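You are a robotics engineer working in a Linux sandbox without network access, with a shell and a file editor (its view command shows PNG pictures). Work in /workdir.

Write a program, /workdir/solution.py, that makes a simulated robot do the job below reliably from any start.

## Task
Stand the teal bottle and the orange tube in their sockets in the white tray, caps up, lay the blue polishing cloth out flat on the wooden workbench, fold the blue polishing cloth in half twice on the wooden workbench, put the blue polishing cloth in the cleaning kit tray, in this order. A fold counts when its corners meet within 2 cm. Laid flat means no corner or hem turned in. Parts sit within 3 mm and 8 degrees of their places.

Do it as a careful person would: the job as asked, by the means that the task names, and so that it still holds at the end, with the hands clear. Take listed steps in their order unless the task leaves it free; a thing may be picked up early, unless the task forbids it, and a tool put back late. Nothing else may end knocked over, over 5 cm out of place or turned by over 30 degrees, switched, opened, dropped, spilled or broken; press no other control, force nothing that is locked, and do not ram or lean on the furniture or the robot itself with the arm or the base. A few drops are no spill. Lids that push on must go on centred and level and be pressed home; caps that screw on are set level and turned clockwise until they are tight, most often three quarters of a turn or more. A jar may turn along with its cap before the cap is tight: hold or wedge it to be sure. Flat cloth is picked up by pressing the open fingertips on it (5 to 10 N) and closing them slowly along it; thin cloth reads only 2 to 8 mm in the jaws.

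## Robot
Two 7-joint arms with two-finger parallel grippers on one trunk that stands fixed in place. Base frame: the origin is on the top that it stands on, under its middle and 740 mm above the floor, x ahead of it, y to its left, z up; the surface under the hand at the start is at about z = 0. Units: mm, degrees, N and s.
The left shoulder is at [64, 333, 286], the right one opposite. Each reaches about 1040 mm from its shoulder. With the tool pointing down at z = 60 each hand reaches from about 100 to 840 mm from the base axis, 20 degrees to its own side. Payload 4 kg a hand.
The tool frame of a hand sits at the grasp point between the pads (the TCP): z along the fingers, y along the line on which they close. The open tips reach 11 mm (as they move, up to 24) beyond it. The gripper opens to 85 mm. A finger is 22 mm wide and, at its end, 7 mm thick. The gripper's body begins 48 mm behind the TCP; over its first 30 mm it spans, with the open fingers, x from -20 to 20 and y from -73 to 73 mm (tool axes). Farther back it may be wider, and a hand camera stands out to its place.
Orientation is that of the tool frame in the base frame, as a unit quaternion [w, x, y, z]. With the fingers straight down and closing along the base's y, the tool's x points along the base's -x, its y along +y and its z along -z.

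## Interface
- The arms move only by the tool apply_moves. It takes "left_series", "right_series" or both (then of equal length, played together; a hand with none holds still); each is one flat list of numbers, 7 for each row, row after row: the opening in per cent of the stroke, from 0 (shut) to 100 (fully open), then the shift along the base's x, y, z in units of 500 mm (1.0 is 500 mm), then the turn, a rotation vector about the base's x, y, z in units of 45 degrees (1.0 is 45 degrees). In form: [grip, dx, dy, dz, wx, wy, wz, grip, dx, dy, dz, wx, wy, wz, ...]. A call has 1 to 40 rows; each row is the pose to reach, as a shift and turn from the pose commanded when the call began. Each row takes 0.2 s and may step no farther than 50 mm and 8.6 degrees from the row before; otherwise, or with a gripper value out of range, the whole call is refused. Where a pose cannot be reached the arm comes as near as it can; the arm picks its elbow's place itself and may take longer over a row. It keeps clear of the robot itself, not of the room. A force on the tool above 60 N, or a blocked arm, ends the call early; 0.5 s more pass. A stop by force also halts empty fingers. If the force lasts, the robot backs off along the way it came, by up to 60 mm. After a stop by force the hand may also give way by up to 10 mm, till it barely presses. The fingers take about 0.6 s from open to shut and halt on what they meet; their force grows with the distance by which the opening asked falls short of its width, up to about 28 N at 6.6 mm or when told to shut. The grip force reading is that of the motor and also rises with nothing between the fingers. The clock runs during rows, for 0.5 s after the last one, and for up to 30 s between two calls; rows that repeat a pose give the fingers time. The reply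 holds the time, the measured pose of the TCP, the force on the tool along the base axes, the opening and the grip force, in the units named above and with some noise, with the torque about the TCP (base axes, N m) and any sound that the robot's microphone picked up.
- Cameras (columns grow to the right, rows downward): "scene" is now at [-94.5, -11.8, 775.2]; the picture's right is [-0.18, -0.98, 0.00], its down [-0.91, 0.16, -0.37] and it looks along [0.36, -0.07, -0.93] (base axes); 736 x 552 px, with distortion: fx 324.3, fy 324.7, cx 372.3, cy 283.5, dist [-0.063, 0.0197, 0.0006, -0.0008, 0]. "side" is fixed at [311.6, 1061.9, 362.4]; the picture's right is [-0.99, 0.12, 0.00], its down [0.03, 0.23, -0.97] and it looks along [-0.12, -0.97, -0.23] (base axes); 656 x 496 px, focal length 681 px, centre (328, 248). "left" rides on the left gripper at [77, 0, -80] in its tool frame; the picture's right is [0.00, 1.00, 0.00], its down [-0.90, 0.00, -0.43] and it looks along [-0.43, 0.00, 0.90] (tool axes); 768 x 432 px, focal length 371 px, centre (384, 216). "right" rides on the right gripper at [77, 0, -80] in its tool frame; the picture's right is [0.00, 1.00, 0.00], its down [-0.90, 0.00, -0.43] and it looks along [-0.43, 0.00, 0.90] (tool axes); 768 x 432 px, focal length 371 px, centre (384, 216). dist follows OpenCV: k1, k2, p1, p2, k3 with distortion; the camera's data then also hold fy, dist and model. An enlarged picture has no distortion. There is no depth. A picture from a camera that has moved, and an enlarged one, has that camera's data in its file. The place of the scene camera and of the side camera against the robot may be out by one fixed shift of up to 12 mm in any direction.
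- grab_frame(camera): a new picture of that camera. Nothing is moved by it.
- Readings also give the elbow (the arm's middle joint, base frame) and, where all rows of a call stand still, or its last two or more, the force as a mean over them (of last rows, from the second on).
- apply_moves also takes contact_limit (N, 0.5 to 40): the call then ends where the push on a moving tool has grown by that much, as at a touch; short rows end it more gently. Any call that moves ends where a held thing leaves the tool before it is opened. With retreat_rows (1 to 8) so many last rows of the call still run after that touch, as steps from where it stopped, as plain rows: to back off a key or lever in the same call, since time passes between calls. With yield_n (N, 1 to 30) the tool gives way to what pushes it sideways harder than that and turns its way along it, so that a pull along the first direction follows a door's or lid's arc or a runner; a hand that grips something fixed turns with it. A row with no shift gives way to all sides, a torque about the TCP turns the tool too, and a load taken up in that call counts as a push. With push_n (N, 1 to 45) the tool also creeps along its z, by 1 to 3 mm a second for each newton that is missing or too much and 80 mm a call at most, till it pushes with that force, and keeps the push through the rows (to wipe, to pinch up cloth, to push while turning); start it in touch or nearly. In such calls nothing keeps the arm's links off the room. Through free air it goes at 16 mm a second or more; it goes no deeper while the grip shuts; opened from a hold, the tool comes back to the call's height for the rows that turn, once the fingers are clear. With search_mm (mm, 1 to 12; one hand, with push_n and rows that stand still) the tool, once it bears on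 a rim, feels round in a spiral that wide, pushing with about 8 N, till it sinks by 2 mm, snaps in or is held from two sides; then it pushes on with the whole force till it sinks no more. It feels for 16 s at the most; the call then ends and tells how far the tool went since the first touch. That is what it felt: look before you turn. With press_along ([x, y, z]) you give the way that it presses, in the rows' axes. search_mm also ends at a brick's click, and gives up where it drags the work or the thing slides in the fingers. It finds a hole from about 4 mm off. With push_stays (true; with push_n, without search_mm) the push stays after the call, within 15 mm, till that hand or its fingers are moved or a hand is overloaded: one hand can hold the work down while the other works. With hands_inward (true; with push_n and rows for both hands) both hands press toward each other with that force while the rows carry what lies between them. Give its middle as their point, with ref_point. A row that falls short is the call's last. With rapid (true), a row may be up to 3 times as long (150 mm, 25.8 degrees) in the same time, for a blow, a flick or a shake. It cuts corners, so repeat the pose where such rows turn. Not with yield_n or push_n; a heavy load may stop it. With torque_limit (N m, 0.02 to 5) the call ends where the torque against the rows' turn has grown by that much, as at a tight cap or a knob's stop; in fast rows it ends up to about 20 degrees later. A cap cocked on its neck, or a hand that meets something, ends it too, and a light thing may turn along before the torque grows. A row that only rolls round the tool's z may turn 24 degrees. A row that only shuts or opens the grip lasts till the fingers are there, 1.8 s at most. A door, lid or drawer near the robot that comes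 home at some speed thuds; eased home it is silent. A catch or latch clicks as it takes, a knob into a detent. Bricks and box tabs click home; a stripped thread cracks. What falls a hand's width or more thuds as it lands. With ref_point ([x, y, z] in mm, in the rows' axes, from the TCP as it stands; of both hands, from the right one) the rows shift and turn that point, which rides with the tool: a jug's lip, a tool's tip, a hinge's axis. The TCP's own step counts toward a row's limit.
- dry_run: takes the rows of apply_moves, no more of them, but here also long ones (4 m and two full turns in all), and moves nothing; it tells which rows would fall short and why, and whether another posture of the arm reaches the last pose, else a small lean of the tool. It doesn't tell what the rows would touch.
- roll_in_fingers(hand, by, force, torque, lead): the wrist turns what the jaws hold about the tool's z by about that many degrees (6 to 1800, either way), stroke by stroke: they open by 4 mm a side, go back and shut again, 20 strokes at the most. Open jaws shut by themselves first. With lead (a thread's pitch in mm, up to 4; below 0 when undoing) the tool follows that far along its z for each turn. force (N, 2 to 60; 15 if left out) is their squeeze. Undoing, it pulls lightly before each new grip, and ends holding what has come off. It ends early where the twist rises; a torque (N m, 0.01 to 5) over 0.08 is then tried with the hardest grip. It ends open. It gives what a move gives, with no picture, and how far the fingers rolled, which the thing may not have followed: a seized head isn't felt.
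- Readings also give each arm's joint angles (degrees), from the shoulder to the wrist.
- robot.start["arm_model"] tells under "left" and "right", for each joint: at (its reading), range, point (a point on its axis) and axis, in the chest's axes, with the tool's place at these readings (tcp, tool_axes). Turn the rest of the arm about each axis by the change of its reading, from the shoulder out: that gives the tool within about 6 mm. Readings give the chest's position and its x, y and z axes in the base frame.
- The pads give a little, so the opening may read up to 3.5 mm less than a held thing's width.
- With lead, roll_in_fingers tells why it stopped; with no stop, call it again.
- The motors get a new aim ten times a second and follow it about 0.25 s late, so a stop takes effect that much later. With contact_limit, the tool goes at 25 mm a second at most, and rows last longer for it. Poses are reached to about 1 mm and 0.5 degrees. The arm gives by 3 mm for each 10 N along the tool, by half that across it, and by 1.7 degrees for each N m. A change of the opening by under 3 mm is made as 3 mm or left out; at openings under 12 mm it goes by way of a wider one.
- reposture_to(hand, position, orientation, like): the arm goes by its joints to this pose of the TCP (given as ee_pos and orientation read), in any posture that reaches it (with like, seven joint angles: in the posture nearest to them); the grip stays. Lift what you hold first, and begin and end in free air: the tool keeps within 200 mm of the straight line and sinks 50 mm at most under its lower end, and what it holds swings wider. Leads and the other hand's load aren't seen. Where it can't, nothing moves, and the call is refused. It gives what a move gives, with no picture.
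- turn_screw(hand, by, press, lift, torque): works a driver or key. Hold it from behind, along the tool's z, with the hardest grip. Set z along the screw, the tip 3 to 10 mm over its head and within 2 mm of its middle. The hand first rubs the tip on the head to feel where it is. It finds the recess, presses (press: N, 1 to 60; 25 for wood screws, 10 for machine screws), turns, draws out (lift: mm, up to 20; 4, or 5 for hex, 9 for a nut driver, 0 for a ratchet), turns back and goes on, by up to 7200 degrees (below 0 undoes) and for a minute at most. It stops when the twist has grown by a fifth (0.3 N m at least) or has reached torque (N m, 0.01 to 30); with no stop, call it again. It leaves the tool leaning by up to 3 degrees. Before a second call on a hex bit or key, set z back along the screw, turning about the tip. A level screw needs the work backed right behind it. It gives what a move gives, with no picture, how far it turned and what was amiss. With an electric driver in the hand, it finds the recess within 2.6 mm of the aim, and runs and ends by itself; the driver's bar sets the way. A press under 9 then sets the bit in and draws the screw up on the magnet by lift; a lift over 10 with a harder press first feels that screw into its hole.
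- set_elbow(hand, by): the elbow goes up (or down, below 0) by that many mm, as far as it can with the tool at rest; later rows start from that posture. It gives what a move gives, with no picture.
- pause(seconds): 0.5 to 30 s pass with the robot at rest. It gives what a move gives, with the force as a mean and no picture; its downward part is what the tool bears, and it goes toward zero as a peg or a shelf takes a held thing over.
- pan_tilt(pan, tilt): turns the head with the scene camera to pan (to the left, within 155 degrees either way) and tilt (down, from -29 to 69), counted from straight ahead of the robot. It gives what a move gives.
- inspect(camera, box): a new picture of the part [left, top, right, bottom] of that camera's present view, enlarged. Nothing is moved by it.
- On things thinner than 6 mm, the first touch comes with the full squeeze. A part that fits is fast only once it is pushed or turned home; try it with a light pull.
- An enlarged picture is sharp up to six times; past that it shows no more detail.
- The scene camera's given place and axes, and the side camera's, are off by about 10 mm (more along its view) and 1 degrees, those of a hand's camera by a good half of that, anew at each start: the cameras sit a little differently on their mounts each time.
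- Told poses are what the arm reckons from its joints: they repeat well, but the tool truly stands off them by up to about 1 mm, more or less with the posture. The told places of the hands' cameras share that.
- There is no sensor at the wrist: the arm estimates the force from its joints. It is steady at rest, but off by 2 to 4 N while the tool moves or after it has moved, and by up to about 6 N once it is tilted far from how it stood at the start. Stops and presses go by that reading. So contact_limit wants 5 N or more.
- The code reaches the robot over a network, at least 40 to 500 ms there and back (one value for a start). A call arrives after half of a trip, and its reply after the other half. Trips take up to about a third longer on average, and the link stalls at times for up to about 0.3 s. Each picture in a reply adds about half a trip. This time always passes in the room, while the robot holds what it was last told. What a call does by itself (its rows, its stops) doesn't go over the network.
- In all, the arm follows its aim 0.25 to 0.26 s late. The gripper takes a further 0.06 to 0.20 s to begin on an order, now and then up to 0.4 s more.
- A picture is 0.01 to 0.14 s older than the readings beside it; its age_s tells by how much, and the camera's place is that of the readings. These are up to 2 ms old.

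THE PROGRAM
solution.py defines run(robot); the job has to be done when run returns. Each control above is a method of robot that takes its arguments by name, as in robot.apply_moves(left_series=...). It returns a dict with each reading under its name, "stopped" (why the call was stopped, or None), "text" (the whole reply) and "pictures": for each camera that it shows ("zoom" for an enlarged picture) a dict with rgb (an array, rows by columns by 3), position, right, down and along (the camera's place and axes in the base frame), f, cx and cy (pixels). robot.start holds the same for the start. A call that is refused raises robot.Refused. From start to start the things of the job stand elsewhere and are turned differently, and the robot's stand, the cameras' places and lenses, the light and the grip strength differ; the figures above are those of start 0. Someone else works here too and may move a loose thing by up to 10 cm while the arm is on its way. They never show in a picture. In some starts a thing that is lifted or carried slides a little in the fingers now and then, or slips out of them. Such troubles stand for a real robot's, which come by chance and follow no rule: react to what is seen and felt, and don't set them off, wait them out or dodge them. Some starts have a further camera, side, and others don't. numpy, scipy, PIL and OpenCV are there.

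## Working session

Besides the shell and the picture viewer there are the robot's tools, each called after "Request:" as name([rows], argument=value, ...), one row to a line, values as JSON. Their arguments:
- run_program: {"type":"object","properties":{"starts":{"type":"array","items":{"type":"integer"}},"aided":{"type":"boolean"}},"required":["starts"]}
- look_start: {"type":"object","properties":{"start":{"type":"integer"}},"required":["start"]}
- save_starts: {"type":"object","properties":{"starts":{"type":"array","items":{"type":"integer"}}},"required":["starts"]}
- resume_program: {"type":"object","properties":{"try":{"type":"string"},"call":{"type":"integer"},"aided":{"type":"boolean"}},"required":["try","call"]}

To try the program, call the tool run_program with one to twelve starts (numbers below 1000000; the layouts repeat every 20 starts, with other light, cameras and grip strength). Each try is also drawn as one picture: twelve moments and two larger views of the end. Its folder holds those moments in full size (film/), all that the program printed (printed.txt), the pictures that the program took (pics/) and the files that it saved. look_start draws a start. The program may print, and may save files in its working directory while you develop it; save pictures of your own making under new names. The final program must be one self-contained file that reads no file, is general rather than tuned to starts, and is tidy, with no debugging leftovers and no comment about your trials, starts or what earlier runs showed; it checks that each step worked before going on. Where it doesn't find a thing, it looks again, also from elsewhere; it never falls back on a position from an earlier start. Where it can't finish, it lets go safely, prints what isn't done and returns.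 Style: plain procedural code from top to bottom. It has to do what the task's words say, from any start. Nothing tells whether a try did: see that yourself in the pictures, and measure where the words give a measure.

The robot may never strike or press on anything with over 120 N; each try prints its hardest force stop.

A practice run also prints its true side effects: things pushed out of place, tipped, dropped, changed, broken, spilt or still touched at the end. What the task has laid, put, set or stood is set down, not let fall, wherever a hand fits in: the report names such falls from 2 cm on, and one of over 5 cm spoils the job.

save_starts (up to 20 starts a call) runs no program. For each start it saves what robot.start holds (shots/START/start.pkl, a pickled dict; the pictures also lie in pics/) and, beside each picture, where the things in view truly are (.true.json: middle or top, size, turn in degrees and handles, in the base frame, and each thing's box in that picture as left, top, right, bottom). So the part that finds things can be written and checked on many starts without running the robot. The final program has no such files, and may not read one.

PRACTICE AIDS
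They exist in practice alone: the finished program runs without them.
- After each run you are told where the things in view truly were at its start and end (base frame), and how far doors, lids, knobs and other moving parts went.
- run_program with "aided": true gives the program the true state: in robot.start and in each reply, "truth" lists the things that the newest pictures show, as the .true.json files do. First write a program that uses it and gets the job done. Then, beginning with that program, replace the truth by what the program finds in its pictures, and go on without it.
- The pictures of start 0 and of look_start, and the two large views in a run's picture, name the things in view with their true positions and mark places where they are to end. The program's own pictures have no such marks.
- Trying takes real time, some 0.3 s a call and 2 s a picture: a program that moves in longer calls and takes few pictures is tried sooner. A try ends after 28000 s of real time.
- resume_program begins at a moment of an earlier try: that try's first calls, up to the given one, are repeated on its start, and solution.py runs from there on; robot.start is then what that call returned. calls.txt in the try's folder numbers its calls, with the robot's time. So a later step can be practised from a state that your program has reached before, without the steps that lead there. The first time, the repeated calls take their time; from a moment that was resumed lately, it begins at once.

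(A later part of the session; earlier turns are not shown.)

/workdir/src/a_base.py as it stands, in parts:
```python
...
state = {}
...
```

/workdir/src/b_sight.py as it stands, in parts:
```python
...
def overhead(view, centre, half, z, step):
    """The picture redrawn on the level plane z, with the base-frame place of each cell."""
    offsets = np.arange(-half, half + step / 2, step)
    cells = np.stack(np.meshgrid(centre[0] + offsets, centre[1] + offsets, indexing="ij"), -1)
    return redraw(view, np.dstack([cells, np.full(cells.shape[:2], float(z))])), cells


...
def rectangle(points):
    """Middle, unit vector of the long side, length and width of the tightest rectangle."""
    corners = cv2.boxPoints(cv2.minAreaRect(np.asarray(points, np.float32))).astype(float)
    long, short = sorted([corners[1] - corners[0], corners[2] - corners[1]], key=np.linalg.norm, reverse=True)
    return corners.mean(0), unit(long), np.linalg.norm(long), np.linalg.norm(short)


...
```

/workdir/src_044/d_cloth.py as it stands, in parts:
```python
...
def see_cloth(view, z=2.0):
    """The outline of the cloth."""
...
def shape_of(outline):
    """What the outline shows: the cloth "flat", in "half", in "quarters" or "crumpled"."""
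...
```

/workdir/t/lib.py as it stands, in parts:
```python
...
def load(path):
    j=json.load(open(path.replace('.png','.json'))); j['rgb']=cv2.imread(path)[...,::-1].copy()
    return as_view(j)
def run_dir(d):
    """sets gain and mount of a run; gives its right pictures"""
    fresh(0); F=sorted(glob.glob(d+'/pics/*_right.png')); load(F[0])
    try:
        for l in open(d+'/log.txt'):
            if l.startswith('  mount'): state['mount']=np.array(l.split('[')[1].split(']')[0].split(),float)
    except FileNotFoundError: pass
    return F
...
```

Request:
run_program(starts=[41,42,45,46,48,49,50,51,52,56,57,58], aided=true)

```text
start 41: the program ran to its end; ended at 162 s after 86 calls; force stops 0; side effects: none; picture: runs/045_start41/film.png
truly, at the start (base frame, mm): teal mist bottle middle [442.0, -202.0, 16.0], turned -94.0 degrees; orange swab tube middle [330.0, -205.0, 9.0], turned 0.0 degrees; blue polishing cloth middle [364.0, 90.0, 16.0], its own corners [[296.0, 162.0, 13.0], [351.0, 89.0, 1.0], [385.0, -76.0, 1.0], [431.0, 176.0, 1.0]], 36% lying open; wooden workbench top [339.0, -135.0, 0.0], turned 90.0 degrees; cleaning kit tray top [340.0, -353.0, 4.0], turned 90.0 degrees; cleaning kit tray middle [340.0, -385.0, 15.0], turned -90.0 degrees
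truly, at the end (base frame, mm): teal mist bottle middle [439.0, -231.0, 16.0], turned -99.0 degrees; orange swab tube middle [330.0, -205.0, 9.0], turned 0.0 degrees; blue polishing cloth middle [342.0, -346.0, 7.0], its own corners [[403.0, -408.0, 20.0], [395.0, -403.0, 5.0], [408.0, -420.0, 5.0], [399.0, -408.0, 18.0]], 26% lying open; wooden workbench top [339.0, -135.0, 0.0], turned 90.0 degrees; cleaning kit tray top [340.0, -353.0, 4.0], turned 90.0 degrees; cleaning kit tray middle [340.0, -385.0, 15.0], turned -90.0 degrees; purple t-shirt middle [469.0, -717.0, 44.0], its own corners (two of the hem, then the upper outer ends) [[562.0, -709.0, 4.0], [458.0, -736.0, 2.0], [549.0, -589.0, 12.0], [537.0, -777.0, 1.0]], the middle of its top edge [358.0, -686.0, 4.0], 12% lying open
V {'seq': '+-d'}
shape [287. 289. 292. 292.] 10 wall 742
flat 290 182 1 295 -110 7 583 -108 1 566 172 1 sides 276 292 288 281 open 0.96 top 12.0
shape [300. 145. 294. 147.] 8 wall 742
half L -5 -10 1 R 0 -5 0 at 478 186 479 -107
held [9.9, 2.3]
chewed [8.4, 2.3]
chewed [3.4, 2.3]
shape [156. 149. 148. 145.] 5 wall 740
quarters x -5 0 1 -4 y 2 0 -6 0 z 12 1 1 13 = 10 / 14 t119
held [6.5, 6.5]
Tpinched x -1 0 0 -6 y 7 0 -6 4 z 12 1 1 14 = 13 / 17 t132
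Thang x 10 0 5 -3 y -34 0 -12 -31 z 72 39 39 63 = 35 / 48 t140
Tlaid x 13 0 16 7 y 1 0 -14 -1 z 18 5 5 18 = 21 / 21 t144
Tspread x 12 0 11 3 y -2 0 -17 -3 z 19 5 5 20 = 20 / 22 t148
reach 80
shape [149. 142. 143. 147.] 4 wall 740
True
in tray x 8 0 13 4 y -5 0 -17 -5 z 20 5 5 18 = 21 / 21 t161

start 42: the program ran to its end; ended at 208 s after 85 calls; force stops 0; side effects: none; picture: runs/045_start42/film.png
truly, at the start (base frame, mm): teal mist bottle middle [444.0, -187.0, 16.0], turned -95.0 degrees; orange swab tube middle [330.0, -205.0, 9.0], turned 0.0 degrees; blue polishing cloth middle [364.0, 90.0, 16.0], its own corners [[296.0, 162.0, 13.0], [351.0, 89.0, 1.0], [385.0, -77.0, 1.0], [431.0, 175.0, 1.0]], 36% lying open; wooden workbench top [339.0, -135.0, 0.0], turned 90.0 degrees; cleaning kit tray top [340.0, -354.0, 4.0], turned 90.0 degrees
truly, at the end (base frame, mm): teal mist bottle middle [434.0, -229.0, 16.0], turned -111.0 degrees; orange swab tube middle [330.0, -205.0, 9.0], turned 0.0 degrees; blue polishing cloth middle [348.0, -390.0, 8.0], its own corners [[422.0, -446.0, 20.0], [416.0, -456.0, 5.0], [419.0, -456.0, 5.0], [411.0, -445.0, 17.0]], 25% lying open; wooden workbench top [339.0, -135.0, 0.0], turned 90.0 degrees; cleaning kit tray top [341.0, -357.0, 4.0], turned 90.0 degrees; cleaning kit tray middle [341.0, -389.0, 15.0], turned -90.0 degrees; purple t-shirt middle [468.0, -718.0, 44.0], its own corners (two of the hem, then the upper outer ends) [[562.0, -710.0, 4.0], [458.0, -737.0, 2.0], [549.0, -589.0, 12.0], [537.0, -777.0, 1.0]], the middle of its top edge [358.0, -686.0, 4.0], 12% lying open
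V {'seq': '+-d', 'spread': 76}
shape [287. 290. 287. 289.] 11 wall 742
flat 297 197 1 287 -94 7 570 -111 1 575 173 2 sides 279 291 284 284 open 0.97 top 14.0
shape [299. 144. 291. 148.] 9 wall 742
half L -5 -10 1 R 0 -9 0 at 479 187 477 -104
held [3.2, 9.2]
chewed [3.2, 3.5]
shape [156. 146. 144. 152.] 9 wall 742
quarters x 7 0 0 -6 y -1 0 -10 -1 z 14 1 1 12 = 13 / 17 t155
held [6.5, 5.9]
Tpinched x 7 0 0 -7 y 6 0 -9 1 z 15 1 1 13 = 16 / 21 t172
Thang x 5 0 6 -6 y -28 0 -12 -22 z 74 51 53 64 = 28 / 36 t182
Tlaid x 7 0 4 -5 y 15 0 -1 10 z 19 5 5 17 = 16 / 21 t186
Tspread x 9 0 4 -5 y 14 0 -1 9 z 20 5 5 16 = 16 / 22 t191
reach 108
False
in tray x 6 0 3 -5 y 10 0 0 11 z 20 5 5 17 = 13 / 19 t207

start 45: the program ran to its end; ended at 202 s after 100 calls; force stops 0; side effects: none; picture: runs/045_start45/film.png
truly, at the start (base frame, mm): teal mist bottle middle [422.0, -195.0, 16.0], turned -93.0 degrees; orange swab tube middle [330.0, -205.0, 9.0], turned 0.0 degrees; blue polishing cloth middle [364.0, 90.0, 16.0], its own corners [[296.0, 162.0, 13.0], [351.0, 89.0, 1.0], [385.0, -76.0, 1.0], [431.0, 176.0, 1.0]], 36% lying open; wooden workbench top [339.0, -135.0, 0.0], turned 90.0 degrees; cleaning kit tray top [340.0, -353.0, 4.0], turned 90.0 degrees; cleaning kit tray middle [340.0, -385.0, 15.0], turned -90.0 degrees
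truly, at the end (base frame, mm): teal mist bottle middle [419.0, -232.0, 16.0], turned 84.0 degrees; orange swab tube middle [330.0, -205.0, 9.0], turned 0.0 degrees; blue polishing cloth middle [345.0, -328.0, 8.0], its own corners [[419.0, -381.0, 17.0], [431.0, -373.0, 5.0], [431.0, -372.0, 5.0], [418.0, -380.0, 11.0]], 25% lying open; wooden workbench top [339.0, -135.0, 0.0], turned 90.0 degrees; cleaning kit tray top [340.0, -353.0, 4.0], turned 90.0 degrees; cleaning kit tray middle [340.0, -385.0, 15.0], turned -90.0 degrees; purple t-shirt middle [469.0, -717.0, 44.0], its own corners (two of the hem, then the upper outer ends) [[562.0, -709.0, 4.0], [458.0, -736.0, 2.0], [549.0, -589.0, 12.0], [537.0, -777.0, 1.0]], the middle of its top edge [358.0, -686.0, 4.0], 12% lying open
V {'seq': '+-d'}
shape [287. 289. 289. 291.] 12 wall 744
flat 299 207 2 281 -87 3 567 -99 1 574 176 2 sides 277 295 286 275 open 0.97 top 14.0
shape [303. 146. 290. 147.] 10 wall 744
half L 1 -14 0 R -3 -5 0 at 474 190 479 -106
held [2.8, 2.8]
shape [154. 148. 148. 146.] 5 wall 744
quarters x -5 0 -3 -4 y -8 0 -10 -8 z 15 1 1 7 = 10 / 16 t129
held [4.0, 10.0]
Tpinched x -5 0 -2 -6 y -4 0 -9 -6 z 14 1 1 7 = 9 / 14 t148
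bite + [10.4] [4.0, 10.4]
bite - [9.6] [4.0, 10.4]
bite d None [4.0, 4.0]
Thang x -3 0 6 -8 y -33 0 -13 -23 z 75 65 77 72 = 33 / 34 t181
Tlaid x -9 0 1 -12 y -6 0 2 -7 z 20 5 5 11 = 15 / 19 t185
Tspread x -11 0 0 -13 y -8 0 1 -8 z 19 5 5 11 = 15 / 19 t189
reach 100
shape [132. 142. 154. 155.] 11 wall 744
True
in tray x -12 0 0 -13 y -8 0 1 -7 z 17 5 5 11 = 15 / 19 t202

start 46: the program ran to its end; ended at 229 s after 100 calls; force stops 0; side effects: none; picture: runs/045_start46/film.png
truly, at the start (base frame, mm): teal mist bottle middle [459.0, -197.0, 16.0], turned -87.0 degrees; orange swab tube middle [330.0, -205.0, 9.0], turned 0.0 degrees; blue polishing cloth middle [364.0, 90.0, 16.0], its own corners [[296.0, 162.0, 13.0], [351.0, 89.0, 1.0], [385.0, -76.0, 1.0], [431.0, 176.0, 1.0]], 36% lying open; wooden workbench top [339.0, -135.0, 0.0], turned 90.0 degrees; cleaning kit tray top [340.0, -353.0, 4.0], turned 90.0 degrees; cleaning kit tray middle [340.0, -385.0, 15.0], turned -90.0 degrees
truly, at the end (base frame, mm): teal mist bottle middle [458.0, -234.0, 16.0], turned 91.0 degrees; orange swab tube middle [330.0, -205.0, 9.0], turned 0.0 degrees; blue polishing cloth middle [339.0, -356.0, 9.0], its own corners [[385.0, -435.0, 18.0], [360.0, -424.0, 5.0], [367.0, -447.0, 5.0], [378.0, -435.0, 15.0]], 24% lying open; wooden workbench top [339.0, -135.0, 0.0], turned 90.0 degrees; cleaning kit tray top [340.0, -353.0, 4.0], turned 90.0 degrees; cleaning kit tray middle [340.0, -385.0, 15.0], turned -90.0 degrees; purple t-shirt middle [469.0, -717.0, 44.0], its own corners (two of the hem, then the upper outer ends) [[562.0, -709.0, 4.0], [458.0, -736.0, 2.0], [549.0, -589.0, 12.0], [537.0, -777.0, 1.0]], the middle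 of its top edge [358.0, -686.0, 4.0], 12% lying open
V {'seq': '+-d', 'spread': 76}
shape [288. 289. 287. 290.] 11 wall 746
flat 293 194 1 286 -97 7 572 -109 1 569 172 1 sides 277 291 286 281 open 0.97 top 13.0
shape [300. 144. 291. 146.] 9 wall 746
half L -3 -10 1 R -1 -7 0 at 478 188 479 -103
held [3.1, 4.3]
shape [152. 147. 145. 146.] 4 wall 746
quarters x -7 0 0 -1 y -8 0 -12 -5 z 13 1 1 11 = 12 / 16 t147
held [6.7, 10.8]
Tpinched x 1 0 0 2 y 7 0 -9 7 z 13 1 1 11 = 16 / 20 t163
bite + [10.8] [6.7, 10.3]
bite - [9.6] [6.7, 10.1]
bite d None [6.7, 11.5]
Thang x 17 0 3 11 y -34 0 -22 -31 z 67 40 39 58 = 38 / 46 t203
Tlaid x 28 0 12 21 y 5 0 -20 -3 z 18 5 5 16 = 29 / 32 t208
Tspread x 24 0 4 16 y -10 0 -23 -11 z 17 5 5 15 = 26 / 28 t213
reach 98
shape [125. 137. 146. 159.] 16 wall 746
True
in tray x 25 0 7 18 y -11 0 -23 -11 z 18 5 5 15 = 27 / 30 t228

start 48: the program ran to its end; ended at 189 s after 88 calls; force stops 0; side effects: none; picture: runs/045_start48/film.png
truly, at the start (base frame, mm): teal mist bottle middle [463.0, -199.0, 16.0], turned -87.0 degrees; orange swab tube middle [330.0, -205.0, 9.0], turned 0.0 degrees; blue polishing cloth middle [364.0, 90.0, 16.0], its own corners [[296.0, 162.0, 13.0], [351.0, 89.0, 1.0], [385.0, -76.0, 1.0], [431.0, 176.0, 1.0]], 36% lying open; wooden workbench top [339.0, -135.0, 0.0], turned 90.0 degrees; cleaning kit tray top [340.0, -353.0, 4.0], turned 90.0 degrees; cleaning kit tray middle [340.0, -385.0, 15.0], turned -90.0 degrees
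truly, at the end (base frame, mm): teal mist bottle middle [463.0, -235.0, 16.0], turned -92.0 degrees; orange swab tube middle [330.0, -205.0, 9.0], turned 0.0 degrees; blue polishing cloth middle [340.0, -330.0, 8.0], its own corners [[357.0, -300.0, 9.0], [390.0, -391.0, 5.0], [404.0, -407.0, 5.0], [409.0, -399.0, 18.0]], 26% lying open; wooden workbench top [339.0, -135.0, 0.0], turned 90.0 degrees; cleaning kit tray top [340.0, -353.0, 4.0], turned 90.0 degrees; cleaning kit tray middle [340.0, -385.0, 15.0], turned -90.0 degrees; purple t-shirt middle [469.0, -717.0, 44.0], its own corners (two of the hem, then the upper outer ends) [[562.0, -709.0, 4.0], [458.0, -736.0, 2.0], [549.0, -589.0, 12.0], [537.0, -777.0, 1.0]], the middle of its top edge [358.0, -686.0, 4.0], 12% lying open
V {'seq': '-+d'}
shape [287. 289. 289. 292.] 10 wall 746
flat 295 202 1 283 -89 5 564 -108 11 574 177 1 sides 280 291 282 285 open 0.96 top 13.0
shape [300. 146. 289. 147.] 8 wall 746
half L -1 -9 0 R -4 -10 8 at 479 187 478 -105
held [10.6, 2.6]
chewed [10.6, 2.6]
chewed [10.6, 2.6]
chewed [10.6, 2.6]
shape [152. 148. 146. 145.] 4 wall 746
quarters x -37 0 -2 0 y 103 0 -9 -2 z 8 1 1 12 = 117 / 117 t144
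held [6.3, 7.6]
Tpinched x -20 0 -2 0 y 79 0 -9 -2 z 28 1 1 13 = 89 / 93 t158
Thang x -3 0 -4 11 y -9 0 -16 -30 z 162 33 32 50 = 31 / 130 t167
Tlaid x 6 0 14 22 y 84 0 -16 -1 z 35 5 5 18 = 100 / 104 t171
Tspread x -8 0 14 21 y 96 0 -16 -1 z 22 5 5 16 = 114 / 115 t174
reach 95
shape [146. 145. 145. 148.] 7 wall 746
True
in tray x -33 0 14 19 y 91 0 -16 -8 z 9 5 5 18 = 116 / 116 t189

start 49: the program ran to its end; ended at 197 s after 90 calls; force stops 0; side effects: none; picture: runs/045_start49/film.png
truly, at the start (base frame, mm): teal mist bottle middle [476.0, -201.0, 16.0], turned -79.0 degrees; orange swab tube middle [330.0, -205.0, 9.0], turned 0.0 degrees; blue polishing cloth middle [364.0, 90.0, 16.0], its own corners [[296.0, 162.0, 13.0], [351.0, 89.0, 1.0], [385.0, -76.0, 1.0], [431.0, 176.0, 1.0]], 36% lying open; wooden workbench top [339.0, -135.0, 0.0], turned 90.0 degrees; cleaning kit tray top [340.0, -353.0, 4.0], turned 90.0 degrees; cleaning kit tray middle [340.0, -385.0, 15.0], turned -90.0 degrees
truly, at the end (base frame, mm): teal mist bottle middle [479.0, -232.0, 16.0], turned -88.0 degrees; orange swab tube middle [330.0, -205.0, 9.0], turned 0.0 degrees; blue polishing cloth middle [344.0, -388.0, 9.0], its own corners [[419.0, -447.0, 19.0], [421.0, -441.0, 5.0], [423.0, -444.0, 5.0], [418.0, -447.0, 11.0]], 24% lying open; wooden workbench top [339.0, -135.0, 0.0], turned 90.0 degrees; cleaning kit tray top [342.0, -359.0, 4.0], turned 91.0 degrees; cleaning kit tray middle [342.0, -391.0, 15.0], turned -89.0 degrees; purple t-shirt middle [469.0, -717.0, 44.0], its own corners (two of the hem, then the upper outer ends) [[562.0, -709.0, 4.0], [458.0, -736.0, 2.0], [549.0, -589.0, 12.0], [537.0, -777.0, 1.0]],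 the middle of its top edge [358.0, -686.0, 4.0], 12% lying open
V {'seq': '-+d', 'spread': 76}
shape [284. 287. 288. 291.] 9 wall 744
flat 298 204 1 284 -89 5 568 -108 1 571 177 1 sides 274 293 285 285 open 0.97 top 15.0
shape [299. 145. 288. 147.] 8 wall 744
half L -1 -11 1 R -5 -9 0 at 476 190 479 -104
held [2.8, 3.2]
shape [150. 146. 146. 147.] 5 wall 744
quarters x -7 0 -1 -6 y -12 0 -9 -13 z 12 1 1 7 = 14 / 17 t136
held [6.8, 12.0]
Tpinched x -5 0 -1 -6 y -9 0 -8 -12 z 14 1 1 8 = 13 / 16 t154
bite - [8.0] [6.8, 8.4]
Thang x 3 0 4 -2 y -40 0 -12 -23 z 63 50 48 51 = 40 / 42 t174
Tlaid x 0 0 2 -3 y -2 0 -3 -4 z 20 5 5 11 = 5 / 15 t178
Tspread x -3 0 2 -4 y -6 0 -3 -5 z 19 5 5 11 = 6 / 15 t183
reach 111
False
in tray x -2 0 2 -3 y -6 0 -3 -6 z 19 5 5 11 = 6 / 15 t196

start 50: the program ran to its end; ended at 204 s after 95 calls; force stops 0; side effects: none; picture: runs/045_start50/film.png
truly, at the start (base frame, mm): teal mist bottle middle [461.0, -196.0, 16.0], turned -100.0 degrees; orange swab tube middle [330.0, -205.0, 9.0], turned 0.0 degrees; blue polishing cloth middle [364.0, 90.0, 16.0], its own corners [[296.0, 162.0, 13.0], [351.0, 89.0, 1.0], [385.0, -76.0, 1.0], [431.0, 176.0, 1.0]], 36% lying open; wooden workbench top [339.0, -135.0, 0.0], turned 90.0 degrees; cleaning kit tray top [340.0, -353.0, 4.0], turned 90.0 degrees; cleaning kit tray middle [340.0, -385.0, 15.0], turned -90.0 degrees
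truly, at the end (base frame, mm): teal mist bottle middle [456.0, -236.0, 16.0], turned -101.0 degrees; orange swab tube middle [330.0, -205.0, 9.0], turned 0.0 degrees; blue polishing cloth middle [346.0, -339.0, 9.0], its own corners [[419.0, -398.0, 22.0], [419.0, -395.0, 5.0], [424.0, -396.0, 5.0], [419.0, -398.0, 11.0]], 24% lying open; wooden workbench top [339.0, -135.0, 0.0], turned 90.0 degrees; cleaning kit tray top [340.0, -354.0, 4.0], turned 90.0 degrees; cleaning kit tray middle [340.0, -386.0, 15.0], turned -90.0 degrees; purple t-shirt middle [469.0, -717.0, 44.0], its own corners (two of the hem, then the upper outer ends) [[562.0, -709.0, 4.0], [458.0, -736.0, 2.0], [549.0, -589.0, 12.0], [537.0, -777.0, 1.0]], the middle of its top edge [358.0, -686.0, 4.0], 12% lying open
V {'seq': '-+d'}
shape [284. 287. 289. 292.] 10 wall 744
flat 298 204 1 284 -89 6 568 -108 1 570 177 1 sides 273 293 285 285 open 0.96 top 14.0
shape [299. 145. 287. 146.] 8 wall 744
half L -4 -12 1 R -5 -9 0 at 478 190 480 -105
held [2.4, 2.8]
shape [147. 148. 152. 145.] 4 wall 744
quarters x -11 0 -2 -6 y -19 0 -10 -16 z 18 1 1 10 = 21 / 27 t136
held [12.0, 7.6]
Tpinched x -6 0 -2 -5 y -13 0 -8 -16 z 18 1 1 7 = 16 / 22 t149
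bite - [3.6] [9.6, 7.6]
bite + [3.6] [5.6, 7.6]
Thang x 5 0 7 0 y -31 0 -9 -21 z 54 43 45 49 = 31 / 33 t179
Tlaid x 2 0 6 0 y -1 0 -1 -3 z 22 5 5 12 = 6 / 17 t184
Tspread x 1 0 6 1 y -3 0 -1 -3 z 22 5 5 11 = 6 / 17 t188
reach 94
shape [143. 143. 140. 150.] 7 wall 744
True
in tray x 0 0 5 0 y -3 0 -1 -3 z 22 5 5 11 = 5 / 17 t203

start 51: the program ran to its end; ended at 189 s after 87 calls; force stops 0; side effects: none; picture: runs/045_start51/film.png
truly, at the start (base frame, mm): teal mist bottle middle [469.0, -191.0, 16.0], turned -111.0 degrees; orange swab tube middle [330.0, -205.0, 9.0], turned 0.0 degrees; blue polishing cloth middle [364.0, 90.0, 16.0], its own corners [[296.0, 162.0, 13.0], [351.0, 89.0, 1.0], [385.0, -76.0, 1.0], [431.0, 176.0, 1.0]], 36% lying open; wooden workbench top [339.0, -135.0, 0.0], turned 90.0 degrees; cleaning kit tray top [340.0, -353.0, 4.0], turned 90.0 degrees; cleaning kit tray middle [340.0, -385.0, 15.0], turned -90.0 degrees
truly, at the end (base frame, mm): teal mist bottle middle [457.0, -236.0, 16.0], turned -109.0 degrees; orange swab tube middle [330.0, -205.0, 9.0], turned 0.0 degrees; blue polishing cloth middle [339.0, -396.0, 10.0], its own corners [[392.0, -454.0, 43.0], [382.0, -439.0, 5.0], [396.0, -459.0, 6.0], [382.0, -459.0, 29.0]], 23% lying open; wooden workbench top [339.0, -135.0, 0.0], turned 90.0 degrees; cleaning kit tray top [342.0, -360.0, 4.0], turned 91.0 degrees; cleaning kit tray middle [342.0, -391.0, 15.0], turned -89.0 degrees; purple t-shirt middle [469.0, -717.0, 44.0], its own corners (two of the hem, then the upper outer ends) [[562.0, -709.0, 4.0], [458.0, -736.0, 2.0], [549.0, -589.0, 12.0], [537.0, -777.0, 1.0]], the middle of its top edge [358.0, -686.0, 4.0], 12%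 lying open
V {'seq': '-+d', 'spread': 76}
shape [285. 288. 286. 291.] 9 wall 742
flat 295 205 1 283 -88 6 563 -107 10 574 177 1 sides 280 293 281 284 open 0.97 top 15.0
shape [296. 145. 288. 146.] 8 wall 742
half L -3 -11 1 R -4 -9 7 at 478 192 476 -102
held [7.9, 9.6]
chewed [4.0, 9.2]
chewed [4.0, 8.8]
chewed [4.0, 9.2]
shape [146. 145. 150. 147.] 5 wall 742
quarters x -5 0 -1 -1 y -18 0 -9 -10 z 12 1 1 12 = 18 / 21 t142
held [6.5, 6.8]
Tpinched x -3 0 -2 -2 y -9 0 -9 -8 z 13 1 4 12 = 9 / 15 t162
Thang x 32 0 17 19 y -27 0 -18 -28 z 76 44 56 66 = 41 / 52 t170
Tlaid x 28 0 20 18 y -9 0 -20 -16 z 20 5 7 18 = 29 / 33 t174
Tspread x 22 0 18 15 y -29 0 -31 -30 z 15 5 5 16 = 36 / 37 t177
reach 118
False
in tray x 10 0 14 0 y -15 0 -20 -20 z 43 5 6 29 = 24 / 42 t189

start 52: the program ran to its end; ended at 212 s after 102 calls; force stops 0; side effects: none; picture: runs/045_start52/film.png
truly, at the start (base frame, mm): teal mist bottle middle [436.0, -203.0, 16.0], turned -101.0 degrees; orange swab tube middle [330.0, -205.0, 9.0], turned 0.0 degrees; blue polishing cloth middle [364.0, 90.0, 16.0], its own corners [[296.0, 162.0, 13.0], [351.0, 89.0, 1.0], [385.0, -76.0, 1.0], [431.0, 176.0, 1.0]], 36% lying open; wooden workbench top [339.0, -135.0, 0.0], turned 90.0 degrees; cleaning kit tray top [340.0, -353.0, 4.0], turned 90.0 degrees; cleaning kit tray middle [340.0, -385.0, 15.0], turned -90.0 degrees
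truly, at the end (base frame, mm): teal mist bottle middle [430.0, -230.0, 16.0], turned -107.0 degrees; orange swab tube middle [330.0, -205.0, 9.0], turned 0.0 degrees; blue polishing cloth middle [337.0, -335.0, 8.0], its own corners [[405.0, -395.0, 19.0], [401.0, -406.0, 5.0], [401.0, -406.0, 6.0], [398.0, -406.0, 13.0]], 24% lying open; wooden workbench top [339.0, -135.0, 0.0], turned 90.0 degrees; cleaning kit tray top [340.0, -354.0, 4.0], turned 90.0 degrees; cleaning kit tray middle [340.0, -385.0, 15.0], turned -90.0 degrees; purple t-shirt middle [469.0, -717.0, 44.0], its own corners (two of the hem, then the upper outer ends) [[562.0, -709.0, 4.0], [458.0, -736.0, 2.0], [549.0, -589.0, 12.0], [537.0, -777.0, 1.0]], the middle of its top edge [358.0, -686.0, 4.0], 12% lying open
V {'seq': 'd+-'}
shape [286. 288. 286. 292.] 12 wall 746
flat 301 208 2 283 -84 5 565 -109 1 576 177 1 sides 277 293 283 286 open 0.97 top 13.0
shape [297. 145. 287. 147.] 9 wall 746
half L -8 -10 1 R -4 -9 0 at 480 188 478 -105
held [2.4, 11.2]
chewed [2.4, 11.2]
chewed [2.4, 10.3]
chewed [2.4, 10.3]
shape [150. 148. 148. 147.] 4 wall 744
quarters x 1 0 -2 -4 y -4 0 -8 -7 z 15 1 1 9 = 8 / 14 t145
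held [9.9, 12.1]
Tpinched x 1 0 -2 -4 y 1 0 -7 -7 z 17 1 1 9 = 9 / 18 t160
bite d None [7.9, 11.2]
bite + [10.8] [7.7, 11.2]
bite - [11.2] [7.7, 11.7]
Thang x 3 0 2 -4 y -33 0 -15 -27 z 68 44 47 50 = 33 / 40 t191
Tlaid x 3 0 1 -5 y 14 0 -1 0 z 20 5 6 15 = 16 / 20 t196
Tspread x 4 0 0 -4 y 13 0 -2 -1 z 19 5 5 15 = 16 / 20 t200
reach 91
shape [150. 146. 126. 146.] 6 wall 744
True
in tray x 4 0 0 -3 y 11 0 0 0 z 19 5 6 13 = 13 / 18 t211

start 56: the program ran to its end; ended at 200 s after 94 calls; force stops 0; side effects: none; picture: runs/045_start56/film.png
truly, at the start (base frame, mm): teal mist bottle middle [467.0, -196.0, 16.0], turned -96.0 degrees; orange swab tube middle [330.0, -205.0, 9.0], turned 0.0 degrees; blue polishing cloth middle [364.0, 90.0, 16.0], its own corners [[296.0, 162.0, 13.0], [351.0, 89.0, 1.0], [385.0, -77.0, 1.0], [431.0, 175.0, 1.0]], 36% lying open; wooden workbench top [339.0, -135.0, 0.0], turned 90.0 degrees; cleaning kit tray top [340.0, -354.0, 4.0], turned 90.0 degrees
truly, at the end (base frame, mm): teal mist bottle middle [466.0, -235.0, 16.0], turned 88.0 degrees; orange swab tube middle [330.0, -205.0, 9.0], turned 0.0 degrees; blue polishing cloth middle [343.0, -356.0, 7.0], its own corners [[399.0, -433.0, 17.0], [394.0, -439.0, 5.0], [394.0, -442.0, 5.0], [392.0, -430.0, 14.0]], 26% lying open; wooden workbench top [339.0, -135.0, 0.0], turned 90.0 degrees; cleaning kit tray top [340.0, -354.0, 4.0], turned 90.0 degrees; cleaning kit tray middle [340.0, -385.0, 15.0], turned -90.0 degrees; purple t-shirt middle [468.0, -718.0, 44.0], its own corners (two of the hem, then the upper outer ends) [[562.0, -710.0, 4.0], [458.0, -737.0, 2.0], [549.0, -589.0, 12.0], [537.0, -777.0, 1.0]], the middle of its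 top edge [358.0, -686.0, 4.0], 12% lying open
V {'seq': 'd+-', 'spread': 76}
shape [285. 289. 289. 291.] 9 wall 740
flat 296 202 1 283 -92 5 564 -109 10 573 176 2 sides 278 294 282 285 open 0.96 top 14.0
shape [297. 145. 292. 147.] 7 wall 742
half L -2 -11 1 R -3 -7 8 at 479 188 476 -106
held [4.3, 5.6]
chewed [4.3, 2.8]
shape [154. 146. 146. 151.] 10 wall 740
quarters x 12 0 -2 2 y 1 0 -7 1 z 12 1 1 11 = 16 / 19 t137
held [7.1, 10.4]
Tpinched x 12 0 -2 -1 y 12 0 -7 3 z 14 1 3 14 = 23 / 26 t153
bite d None [7.1, 9.2]
bite + [9.9] [7.1, 4.3]
Thang x 12 0 1 1 y -36 0 -15 -29 z 79 35 39 60 = 37 / 58 t177
Tlaid x 6 0 0 -5 y 26 0 -4 11 z 17 5 5 16 = 30 / 32 t181
Tspread x 8 0 0 -2 y 16 0 -4 12 z 17 5 5 15 = 21 / 24 t185
reach 88
shape [147. 147. 148. 145.] 5 wall 740
True
in tray x 5 0 0 -2 y 6 0 -3 9 z 17 5 5 14 = 12 / 15 t199

start 57: the program ran to its end; ended at 218 s after 102 calls; force stops 0; side effects: none; picture: runs/045_start57/film.png
truly, at the start (base frame, mm): teal mist bottle middle [364.0, -238.0, 16.0], turned -89.0 degrees; orange swab tube middle [280.0, -255.0, 9.0], turned 0.0 degrees; blue polishing cloth middle [314.0, 40.0, 16.0], its own corners [[246.0, 112.0, 13.0], [301.0, 39.0, 1.0], [335.0, -127.0, 1.0], [381.0, 125.0, 1.0]], 36% lying open; wooden workbench top [289.0, -185.0, 0.0], turned 90.0 degrees; cleaning kit tray top [290.0, -404.0, 4.0], turned 90.0 degrees; cleaning kit tray middle [290.0, -435.0, 15.0], turned -90.0 degrees
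truly, at the end (base frame, mm): teal mist bottle middle [364.0, -238.0, 16.0], turned -89.0 degrees; orange swab tube middle [280.0, -255.0, 9.0], turned 0.0 degrees; blue polishing cloth middle [289.0, -382.0, 7.0], its own corners [[360.0, -442.0, 15.0], [357.0, -448.0, 5.0], [360.0, -448.0, 6.0], [357.0, -451.0, 11.0]], 26% lying open; wooden workbench top [289.0, -185.0, 0.0], turned 90.0 degrees; cleaning kit tray top [290.0, -404.0, 4.0], turned 90.0 degrees; cleaning kit tray middle [290.0, -435.0, 15.0], turned -90.0 degrees; purple t-shirt middle [418.0, -768.0, 44.0], its own corners (two of the hem, then the upper outer ends) [[512.0, -760.0, 4.0], [408.0, -787.0, 2.0], [499.0, -639.0, 12.0], [487.0, -827.0, 1.0]], the middle of its top edge [308.0, -736.0, 4.0], 12% lying open
V {'seq': 'd+-'}
shape [285. 288. 289. 291.] 9 wall 694
flat 297 190 2 282 -101 6 565 -123 10 570 162 2 sides 274 291 284 285 open 0.96 top 15.0
shape [300. 145. 289. 147.] 7 wall 694
half L 0 -13 1 R -3 -12 6 at 475 176 478 -117
held [2.3, 8.8]
chewed [2.3, 9.7]
chewed [2.3, 9.2]
chewed [2.3, 9.7]
shape [150. 148. 150. 147.] 4 wall 694
quarters x 0 0 0 0 y -8 0 -10 -12 z 14 1 3 7 = 12 / 15 t142
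held [8.4, 9.2]
Tpinched x -1 0 0 0 y -5 0 -10 -10 z 15 1 3 8 = 10 / 14 t161
bite d None [8.4, 10.7]
bite + [8.8] [8.0, 11.1]
bite - [10.5] [8.0, 11.5]
Thang x 0 0 6 0 y -37 0 -19 -25 z 66 47 47 48 = 37 / 41 t197
Tlaid x 3 0 4 0 y 14 0 0 -2 z 19 5 7 14 = 16 / 20 t201
Tspread x 3 0 4 0 y 11 0 -1 -3 z 19 5 7 13 = 14 / 18 t205
reach 96
shape [145. 145. 148. 146.] 4 wall 694
True
in tray x 3 0 3 0 y 6 0 0 -3 z 15 5 6 11 = 9 / 12 t218

start 58: the program ran to its end; ended at 207 s after 88 calls; force stops 0; side effects: none; picture: runs/045_start58/film.png
truly, at the start (base frame, mm): teal mist bottle middle [413.0, -189.0, 16.0], turned -103.0 degrees; orange swab tube middle [330.0, -205.0, 9.0], turned 0.0 degrees; blue polishing cloth middle [364.0, 90.0, 16.0], its own corners [[296.0, 162.0, 13.0], [351.0, 89.0, 1.0], [385.0, -76.0, 1.0], [431.0, 176.0, 1.0]], 36% lying open; wooden workbench top [339.0, -135.0, 0.0], turned 90.0 degrees; cleaning kit tray top [340.0, -353.0, 4.0], turned 90.0 degrees; cleaning kit tray middle [340.0, -385.0, 15.0], turned -90.0 degrees
truly, at the end (base frame, mm): teal mist bottle middle [403.0, -226.0, 16.0], turned 74.0 degrees; orange swab tube middle [330.0, -205.0, 9.0], turned 0.0 degrees; blue polishing cloth middle [344.0, -376.0, 8.0], its own corners [[422.0, -431.0, 17.0], [414.0, -438.0, 5.0], [419.0, -438.0, 6.0], [420.0, -438.0, 10.0]], 25% lying open; wooden workbench top [339.0, -135.0, 0.0], turned 90.0 degrees; cleaning kit tray top [340.0, -353.0, 4.0], turned 90.0 degrees; cleaning kit tray middle [340.0, -385.0, 15.0], turned -90.0 degrees; purple t-shirt middle [469.0, -717.0, 44.0], its own corners (two of the hem, then the upper outer ends) [[562.0, -709.0, 4.0], [458.0, -736.0, 2.0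], [549.0, -589.0, 12.0], [537.0, -777.0, 1.0]], the middle of its top edge [358.0, -686.0, 4.0], 12% lying open
V {'seq': 'd+-', 'spread': 76}
shape [285. 287. 288. 293.] 9 wall 742
flat 296 205 1 284 -89 5 567 -106 8 570 177 1 sides 275 294 284 283 open 0.96 top 14.0
shape [298. 144. 291. 147.] 7 wall 744
half L -1 -12 1 R -4 -8 6 at 477 191 478 -104
held [3.0, 3.0]
shape [150. 145. 150. 153.] 9 wall 742
quarters x 4 0 -3 5 y -7 0 -10 -10 z 14 1 1 4 = 11 / 15 t146
held [9.2, 8.5]
Tpinched x 6 0 -2 4 y 2 0 -8 -6 z 10 1 2 7 = 12 / 15 t163
bite d None [6.3, 8.5]
Thang x 20 0 10 9 y -33 0 -15 -25 z 72 49 53 56 = 38 / 44 t182
Tlaid x 11 0 6 7 y 9 0 -1 -1 z 18 5 6 10 = 14 / 19 t186
Tspread x 11 0 5 6 y 9 0 0 -1 z 17 5 6 10 = 14 / 18 t190
reach 100
shape [147. 145. 135. 151.] 4 wall 742
True
in tray x 8 0 5 6 y 7 0 0 0 z 17 5 6 10 = 10 / 16 t206
```

```bash
cd /workdir
cp -r src src_045; ls runs/045_start48/pics | head -40; cat t/ov2.py | head -30
```

```text
000_left.json
000_left.png
000_right.json
000_right.png
000_scene.json
000_scene.png
000_side.json
000_side.png
016_right.json
016_right.png
019_right.json
019_right.png
039_right.json
039_right.png
041_right.json
041_right.png
057_right.json
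057_right.png
062_right.json
062_right.png
083_right.json
083_right.png
088_right.json
088_right.png
092_right.json
092_right.png
098_right.json
098_right.png
100_right.json
100_right.png
103_right.json
103_right.png
112_right.json
112_right.png
import sys
exec(open('/workdir/t/lib.py').read())
# usage: ov2.py cx cy half step cols run:pic ...
cx,cy,half,step,cols=map(float,sys.argv[1:6]); ims=[]
for a in sys.argv[6:]:
    d,n=a.split(':'); d='/workdir/runs/'+d; F=run_dir(d)
    for m in n.split(','):
        f=[x for x in F if x.endswith('/%03d_right.png'%int(m))][0]
        rgb,_=overhead(load(f),(cx,cy),half,2,step); im=np.ascontiguousarray((np.clip(rgb[::-1,::-1]*1.25,0,1)*255).astype(np.uint8))
        cv2.putText(im,a.split(':')[0][-2:]+':'+m,(4,16),0,0.55,(255,255,255),1); ims.append(im)
show(ims,int(cols))
```

```bash
cd /workdir; for s in 48 50 52; do ls runs/045_start$s/pics | grep right.png | tr '\n' ' '; echo; done; python3 t/ov2.py 420 -40 110 0.5 3 045_start48:83 045_start50:$(ls runs/045_start50/pics | grep right.png | sed -n 8p | cut -c1-3) 045_start52:$(ls runs/045_start52/pics | grep right.png | sed -n 8p | cut -c1-3); grep -n -B8 -A22 "^held" runs/045_start48/log.txt | head -60 | cut -c1-200
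```

```text
000_right.png 016_right.png 019_right.png 039_right.png 041_right.png 057_right.png 062_right.png 083_right.png 088_right.png 092_right.png 098_right.png 100_right.png 103_right.png 112_right.png 
000_right.png 016_right.png 018_right.png 039_right.png 041_right.png 057_right.png 062_right.png 079_right.png 083_right.png 087_right.png 094_right.png 101_right.png 107_right.png 109_right.png 113_right.png 121_right.png 
000_right.png 016_right.png 018_right.png 037_right.png 039_right.png 054_right.png 059_right.png 082_right.png 087_right.png 091_right.png 094_right.png 101_right.png 108_right.png 114_right.png 116_right.png 120_right.png 127_right.png 
69-  t105 r p[459 -35 170] g85.1 F[-1  0  1] el477 l p[332 278 150] g85.1 F[0 1 0] el415 
70-  t107 r p[459 170  80] g48.5 F[1 0 1] el400 l p[355 161  81] g49.2 F[0 0 2] el390 
71-  PART teal m [463.0, -199.0, 16.0] -87.0 90
72-  PART orange [330.0, -205.0, 9.0] 0.0 89
73-  TRUTH [[479, 187, 3], [478, -105, 1], [474, -115, 9], [478, 178, 3]] open 0.5 top 14.0
74-  unmoved 0.002
75-  t108 r p[460 171  31] g48.5 F[-1 -2  1] el376 l p[354 163  30] g49.2 F[-1 -1  3] el348 
76-  t112 r p[460 151  26] g10.6 F[2 1 8] el379 l p[356 140  25] g2.6 F[-1  1 10] el340 
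77:held [10.6, 2.6]
78-  t115 r p[460 149  26] g10.6 F[0 0 4] el381 
79-chewed [10.6, 2.6]
80-  t118 r p[460 149  26] g10.6 F[-2  0  3] el381 
81-chewed [10.6, 2.6]
82-  t120 r p[460 149  26] g10.6 F[0 0 5] el381 
83-chewed [10.6, 2.6]
84-  t124 l p[355 -84  37] g2.6 F[2 0 2] el397 r p[461 -97  32] g9.9 F[ 2  3 -2] el193 
85-  t125 l p[355 -84  37] g23.8 F[1 0 2] el398 r p[461 -96  32] g24.1 F[ 2  3 -3] el193 
86-  t128 l p[355 -88  87] g23.8 F[-1  0  1] el493 r p[460 -96  85] g24.1 F[-1 -1 -1] el441 
87-  t129 l p[355 -71  93] g23.8 F[ 0 -2 -1] el516 r p[462 -78  94] g24.1 F[0 0 0] el472 
88-  t131 r p[464 -47  28] g13.9 F[-2 -1  7] el434 l p[359 -42  27] g13.5 F[0 1 6] el493 
89-  t133 r p[463 -83  16] g85.5 F[-1  0  8] el433 l p[361 -77  16] g85.1 F[-1  2 10] el474 
90-  t135 r p[ 462 -108   75] g0.0 F[ 0 -1  2] el471 l p[ 358 -100   76] g0.0 F[-2  1 -1] el501 
91-  t138 r p[ 463 -121   78] g0.0 F[-1  1 -2] el441 
92-  elbow left -50 8 8
93-  t142 l p[338 230 150] g85.1 F[ 0 -1  0] el508 r p[ 460 -118  170] g85.1 F[0 1 3] el495 
94-  t144 r p[ 411 -200  283] g85.1 F[1 3 0] el365 l p[330 370 180] g85.1 F[ 1 -2  1] el474 
95-  PART teal m [463.0, -235.0, 16.0] -92.0 90
96-  PART orange [330.0, -205.0, 9.0] 0.0 89
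97-  TRUTH [[441, -4, 8], [478, -107, 1], [476, -116, 1], [478, -109, 12]] open 0.26 top 20.0
98-shape [152. 148. 146. 145.] 4 wall 746
99-quarters x -37 0 -2 0 y 103 0 -9 -2 z 8 1 1 12 = 117 / 117 t144
--
102-  t151 r p[ 460 -116  170] g70.3 F[0 0 1] el468 l p[332 113 150] g70.3 F[0 0 3] el519 
103-  t153 l p[356  -5  76] g70.3 F[0 0 2] el466 r p[461  -5  75] g70.3 F[-2  0  0] el417 
104-  PART teal m [463.0, -235.0, 16.0] -92.0 90
105-  PART orange [330.0, -205.0, 9.0] 0.0 89
106-  TRUTH [[441, -4, 8], [478, -107, 1], [476, -116, 1], [478, -109, 12]] open 0.26 top 20.0
107-  unmoved 0.000
108-  t154 l p[357  -6  23] g70.3 F[ 1 -1  2] el432 r p[461  -5  24] g70.3 F[-1  1  0] el384 
109-  t159 l p[359  -7  26] g6.3 F[ 1 -1 11] el437 r p[462  -2  28] g7.6 F[ 2  3 11] el392 
110:held [6.3, 7.6]
111-  PART teal m [463.0, -235.0, 16.0] -92.0 90
112-  PART orange [330.0, -205.0, 9.0] 0.0 89
113-  TRUTH [[458, -6, 28], [478, -85, 1], [476, -94, 1], [478, -87, 13]] open 0.17 top 33.0
114-Tpinched x -20 0 -2 0 y 79 0 -9 -2 z 28 1 1 13 = 89 / 93 t158
115-  t161 l p[350 -90 161] g5.9 F[1 1 1] el486 r p[455 -93 160] g5.9 F[ 0  0 -1] el507 
116-  elbow right -50 6 13
117-  t165 l p[ 322 -237  163] g5.9 F[ 0 -1  2] el469 r p[ 428 -236  165] g5.0 F[-1  0  0] el522 
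118-  t167 l p[ 287 -407  161] g5.9 F[ 0 -1  2] el419 r p[ 393 -408  160] g5.0 F[0 0 0] el528 
119-  PART teal m [463.0, -235.0, 16.0] -92.0 90
120-  PART orange [330.0, -205.0, 9.0] 0.0 89
121-  TRUTH [[388, -409, 162], [391, -400, 33], [387, -416, 32], [402, -430, 50]] open 0.08 top 166.0
122-Thang x -3 0 -4 11 y -9 0 -16 -30 z 162 33 32 50 = 31 / 130 t167
123-  t171 l p[ 287 -285   35] g5.9 F[ 0 -1  2] el380 r p[ 393 -285   35] g5.0 F[-1 -1  1] el419 
124-  PART teal m [463.0, -235.0, 16.0] -92.0 90
125-  PART orange [330.0, -205.0, 9.0] 0.0 89
126-  TRUTH [[389, -287, 35], [383, -371, 5], [397, -387, 5], [405, -372, 18]] open 0.18 top 42.0
127-Tlaid x 6 0 14 22 y 84 0 -16 -1 z 35 5 5 18 = 100 / 104 t171
128-  t174 l p[ 288 -308   27] g43.9 F[-1  2  6] el367 r p[ 392 -307   28] g45.2 F[-1  1  4] el417 
129-  t175 l p[ 288 -307   64] g43.9 F[0 0 0] el388 r p[ 392 -308   64] g43.9 F[-2  2  1] el442 
```

View /workdir/v/a.png

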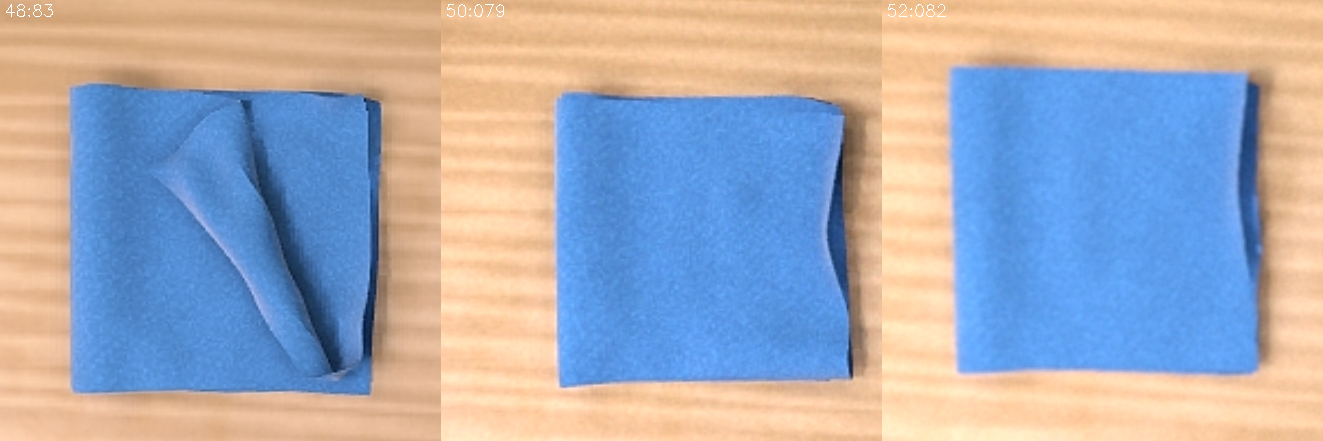

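```bash
cd /workdir; cat t/lib.py; cat > t/ruck.py <<'EOF'
exec(open('/workdir/t/lib.py').read())
import glob
state['wall']=740
res=[]
for d in sorted(glob.glob('/workdir/runs/04[2-5]_*')):
    F=run_dir(d)
    for f in F:
        if not f.endswith('right.png'): continue
        v=load(f)
        if not (v['position'][2]>330 and v['axes'][1,2]>0.05 and v['position'][1]>-260 and abs(v['axes'][0,2])<0.1): continue
        o=see_cloth(v)
        if o is None: continue
        try: s=shape_of(o)
        except Exception: continue
        if s!='quarters': continue
        rgb,_=overhead(v,rectangle(o)[0],45,5,1.0)
        sh=cv2.GaussianBlur(rgb[...,2],(0,0),1.5)
        res.append((round(float(1-np.percentile(sh,1)/np.median(sh)),2),d[-11:],f[-13:-10]))
sys.stdout.write(str(sorted(res,reverse=True)[:14])+' n=%d\n'%len(res))
EOF
cd /tmp; timeout 300 python3 /workdir/t/ruck.py | tail -1
```

```text
import pickle, glob, json, time, numpy as np, cv2
exec(''.join(open(f).read() for f in sorted(glob.glob('/workdir/src/[a-z]_*.py'))))
np.set_printoptions(precision=2, suppress=True, linewidth=160)
def trace(*a): pass
def dbg_report(*a): pass
def fresh(k=0):
    s=pickle.load(open(f'/workdir/shots/{k}/start.pkl','rb')); state.pop('gain',0)
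    state.update(now=s, chest=np.array(s['chest position'],float), model=s['arm_model'], opening={h:85 for h in HANDS}, mount=np.zeros(6), wall=715.)
def load(path):
    j=json.load(open(path.replace('.png','.json'))); j['rgb']=cv2.imread(path)[...,::-1].copy()
    return as_view(j)
def run_dir(d):
    """sets gain and mount of a run; gives its right pictures"""
    fresh(0); F=sorted(glob.glob(d+'/pics/*_right.png')); load(F[0])
    try:
        for l in open(d+'/log.txt'):
            if l.startswith('  mount'): state['mount']=np.array(l.split('[')[1].split(']')[0].split(),float)
    except FileNotFoundError: pass
    return F
def show(ims, cols=3, out='/workdir/v/a.png'):
    ims=[(np.clip(i,0,1)*255).astype(np.uint8)[...,::-1] if i.dtype!=np.uint8 else i[...,::-1] for i in ims]
    h=max(i.shape[0] for i in ims); w=max(i.shape[1] for i in ims)
    ims=[np.pad(i,((0,h-i.shape[0]),(0,w-i.shape[1]),(0,0))) for i in ims]
    while len(ims)%cols: ims.append(ims[0]*0)
    cv2.imwrite(out,np.vstack([np.hstack(ims[i:i+cols]) for i in range(0,len(ims),cols)]))
shape [149. 144. 148. 152.] 9 wall 715Traceback (most recent call last):
  File "/workdir/t/ruck.py", line 19, in <module>
    sys.stdout.write(str(sorted(res,reverse=True)[:14])+' n=%d\n'%len(res))
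    ^^^
NameError: name 'sys' is not defined. Did you forget to import 'sys'?
```

```bash
cd /tmp; sed -i '1i import sys' /workdir/t/ruck.py; timeout 300 python3 /workdir/t/ruck.py | tail -1
```

```text
[(0.55, '045_start48', '083'), (0.11, '045_start58', '078'), (0.11, '044_start64', '153'), (0.11, '043_start50', '081'), (0.1, '045_start57', '083'), (0.1, '044_start57', '146'), (0.1, '042_start52', '083'), (0.1, '042_start51', '082'), (0.1, '042_start50', '083'), (0.1, '042_start48', '083'), (0.09, '045_start50', '079'), (0.09, '045_start41', '081'), (0.09, '043_start58', '078'), (0.09, '043_start49', '077')] n=44
```

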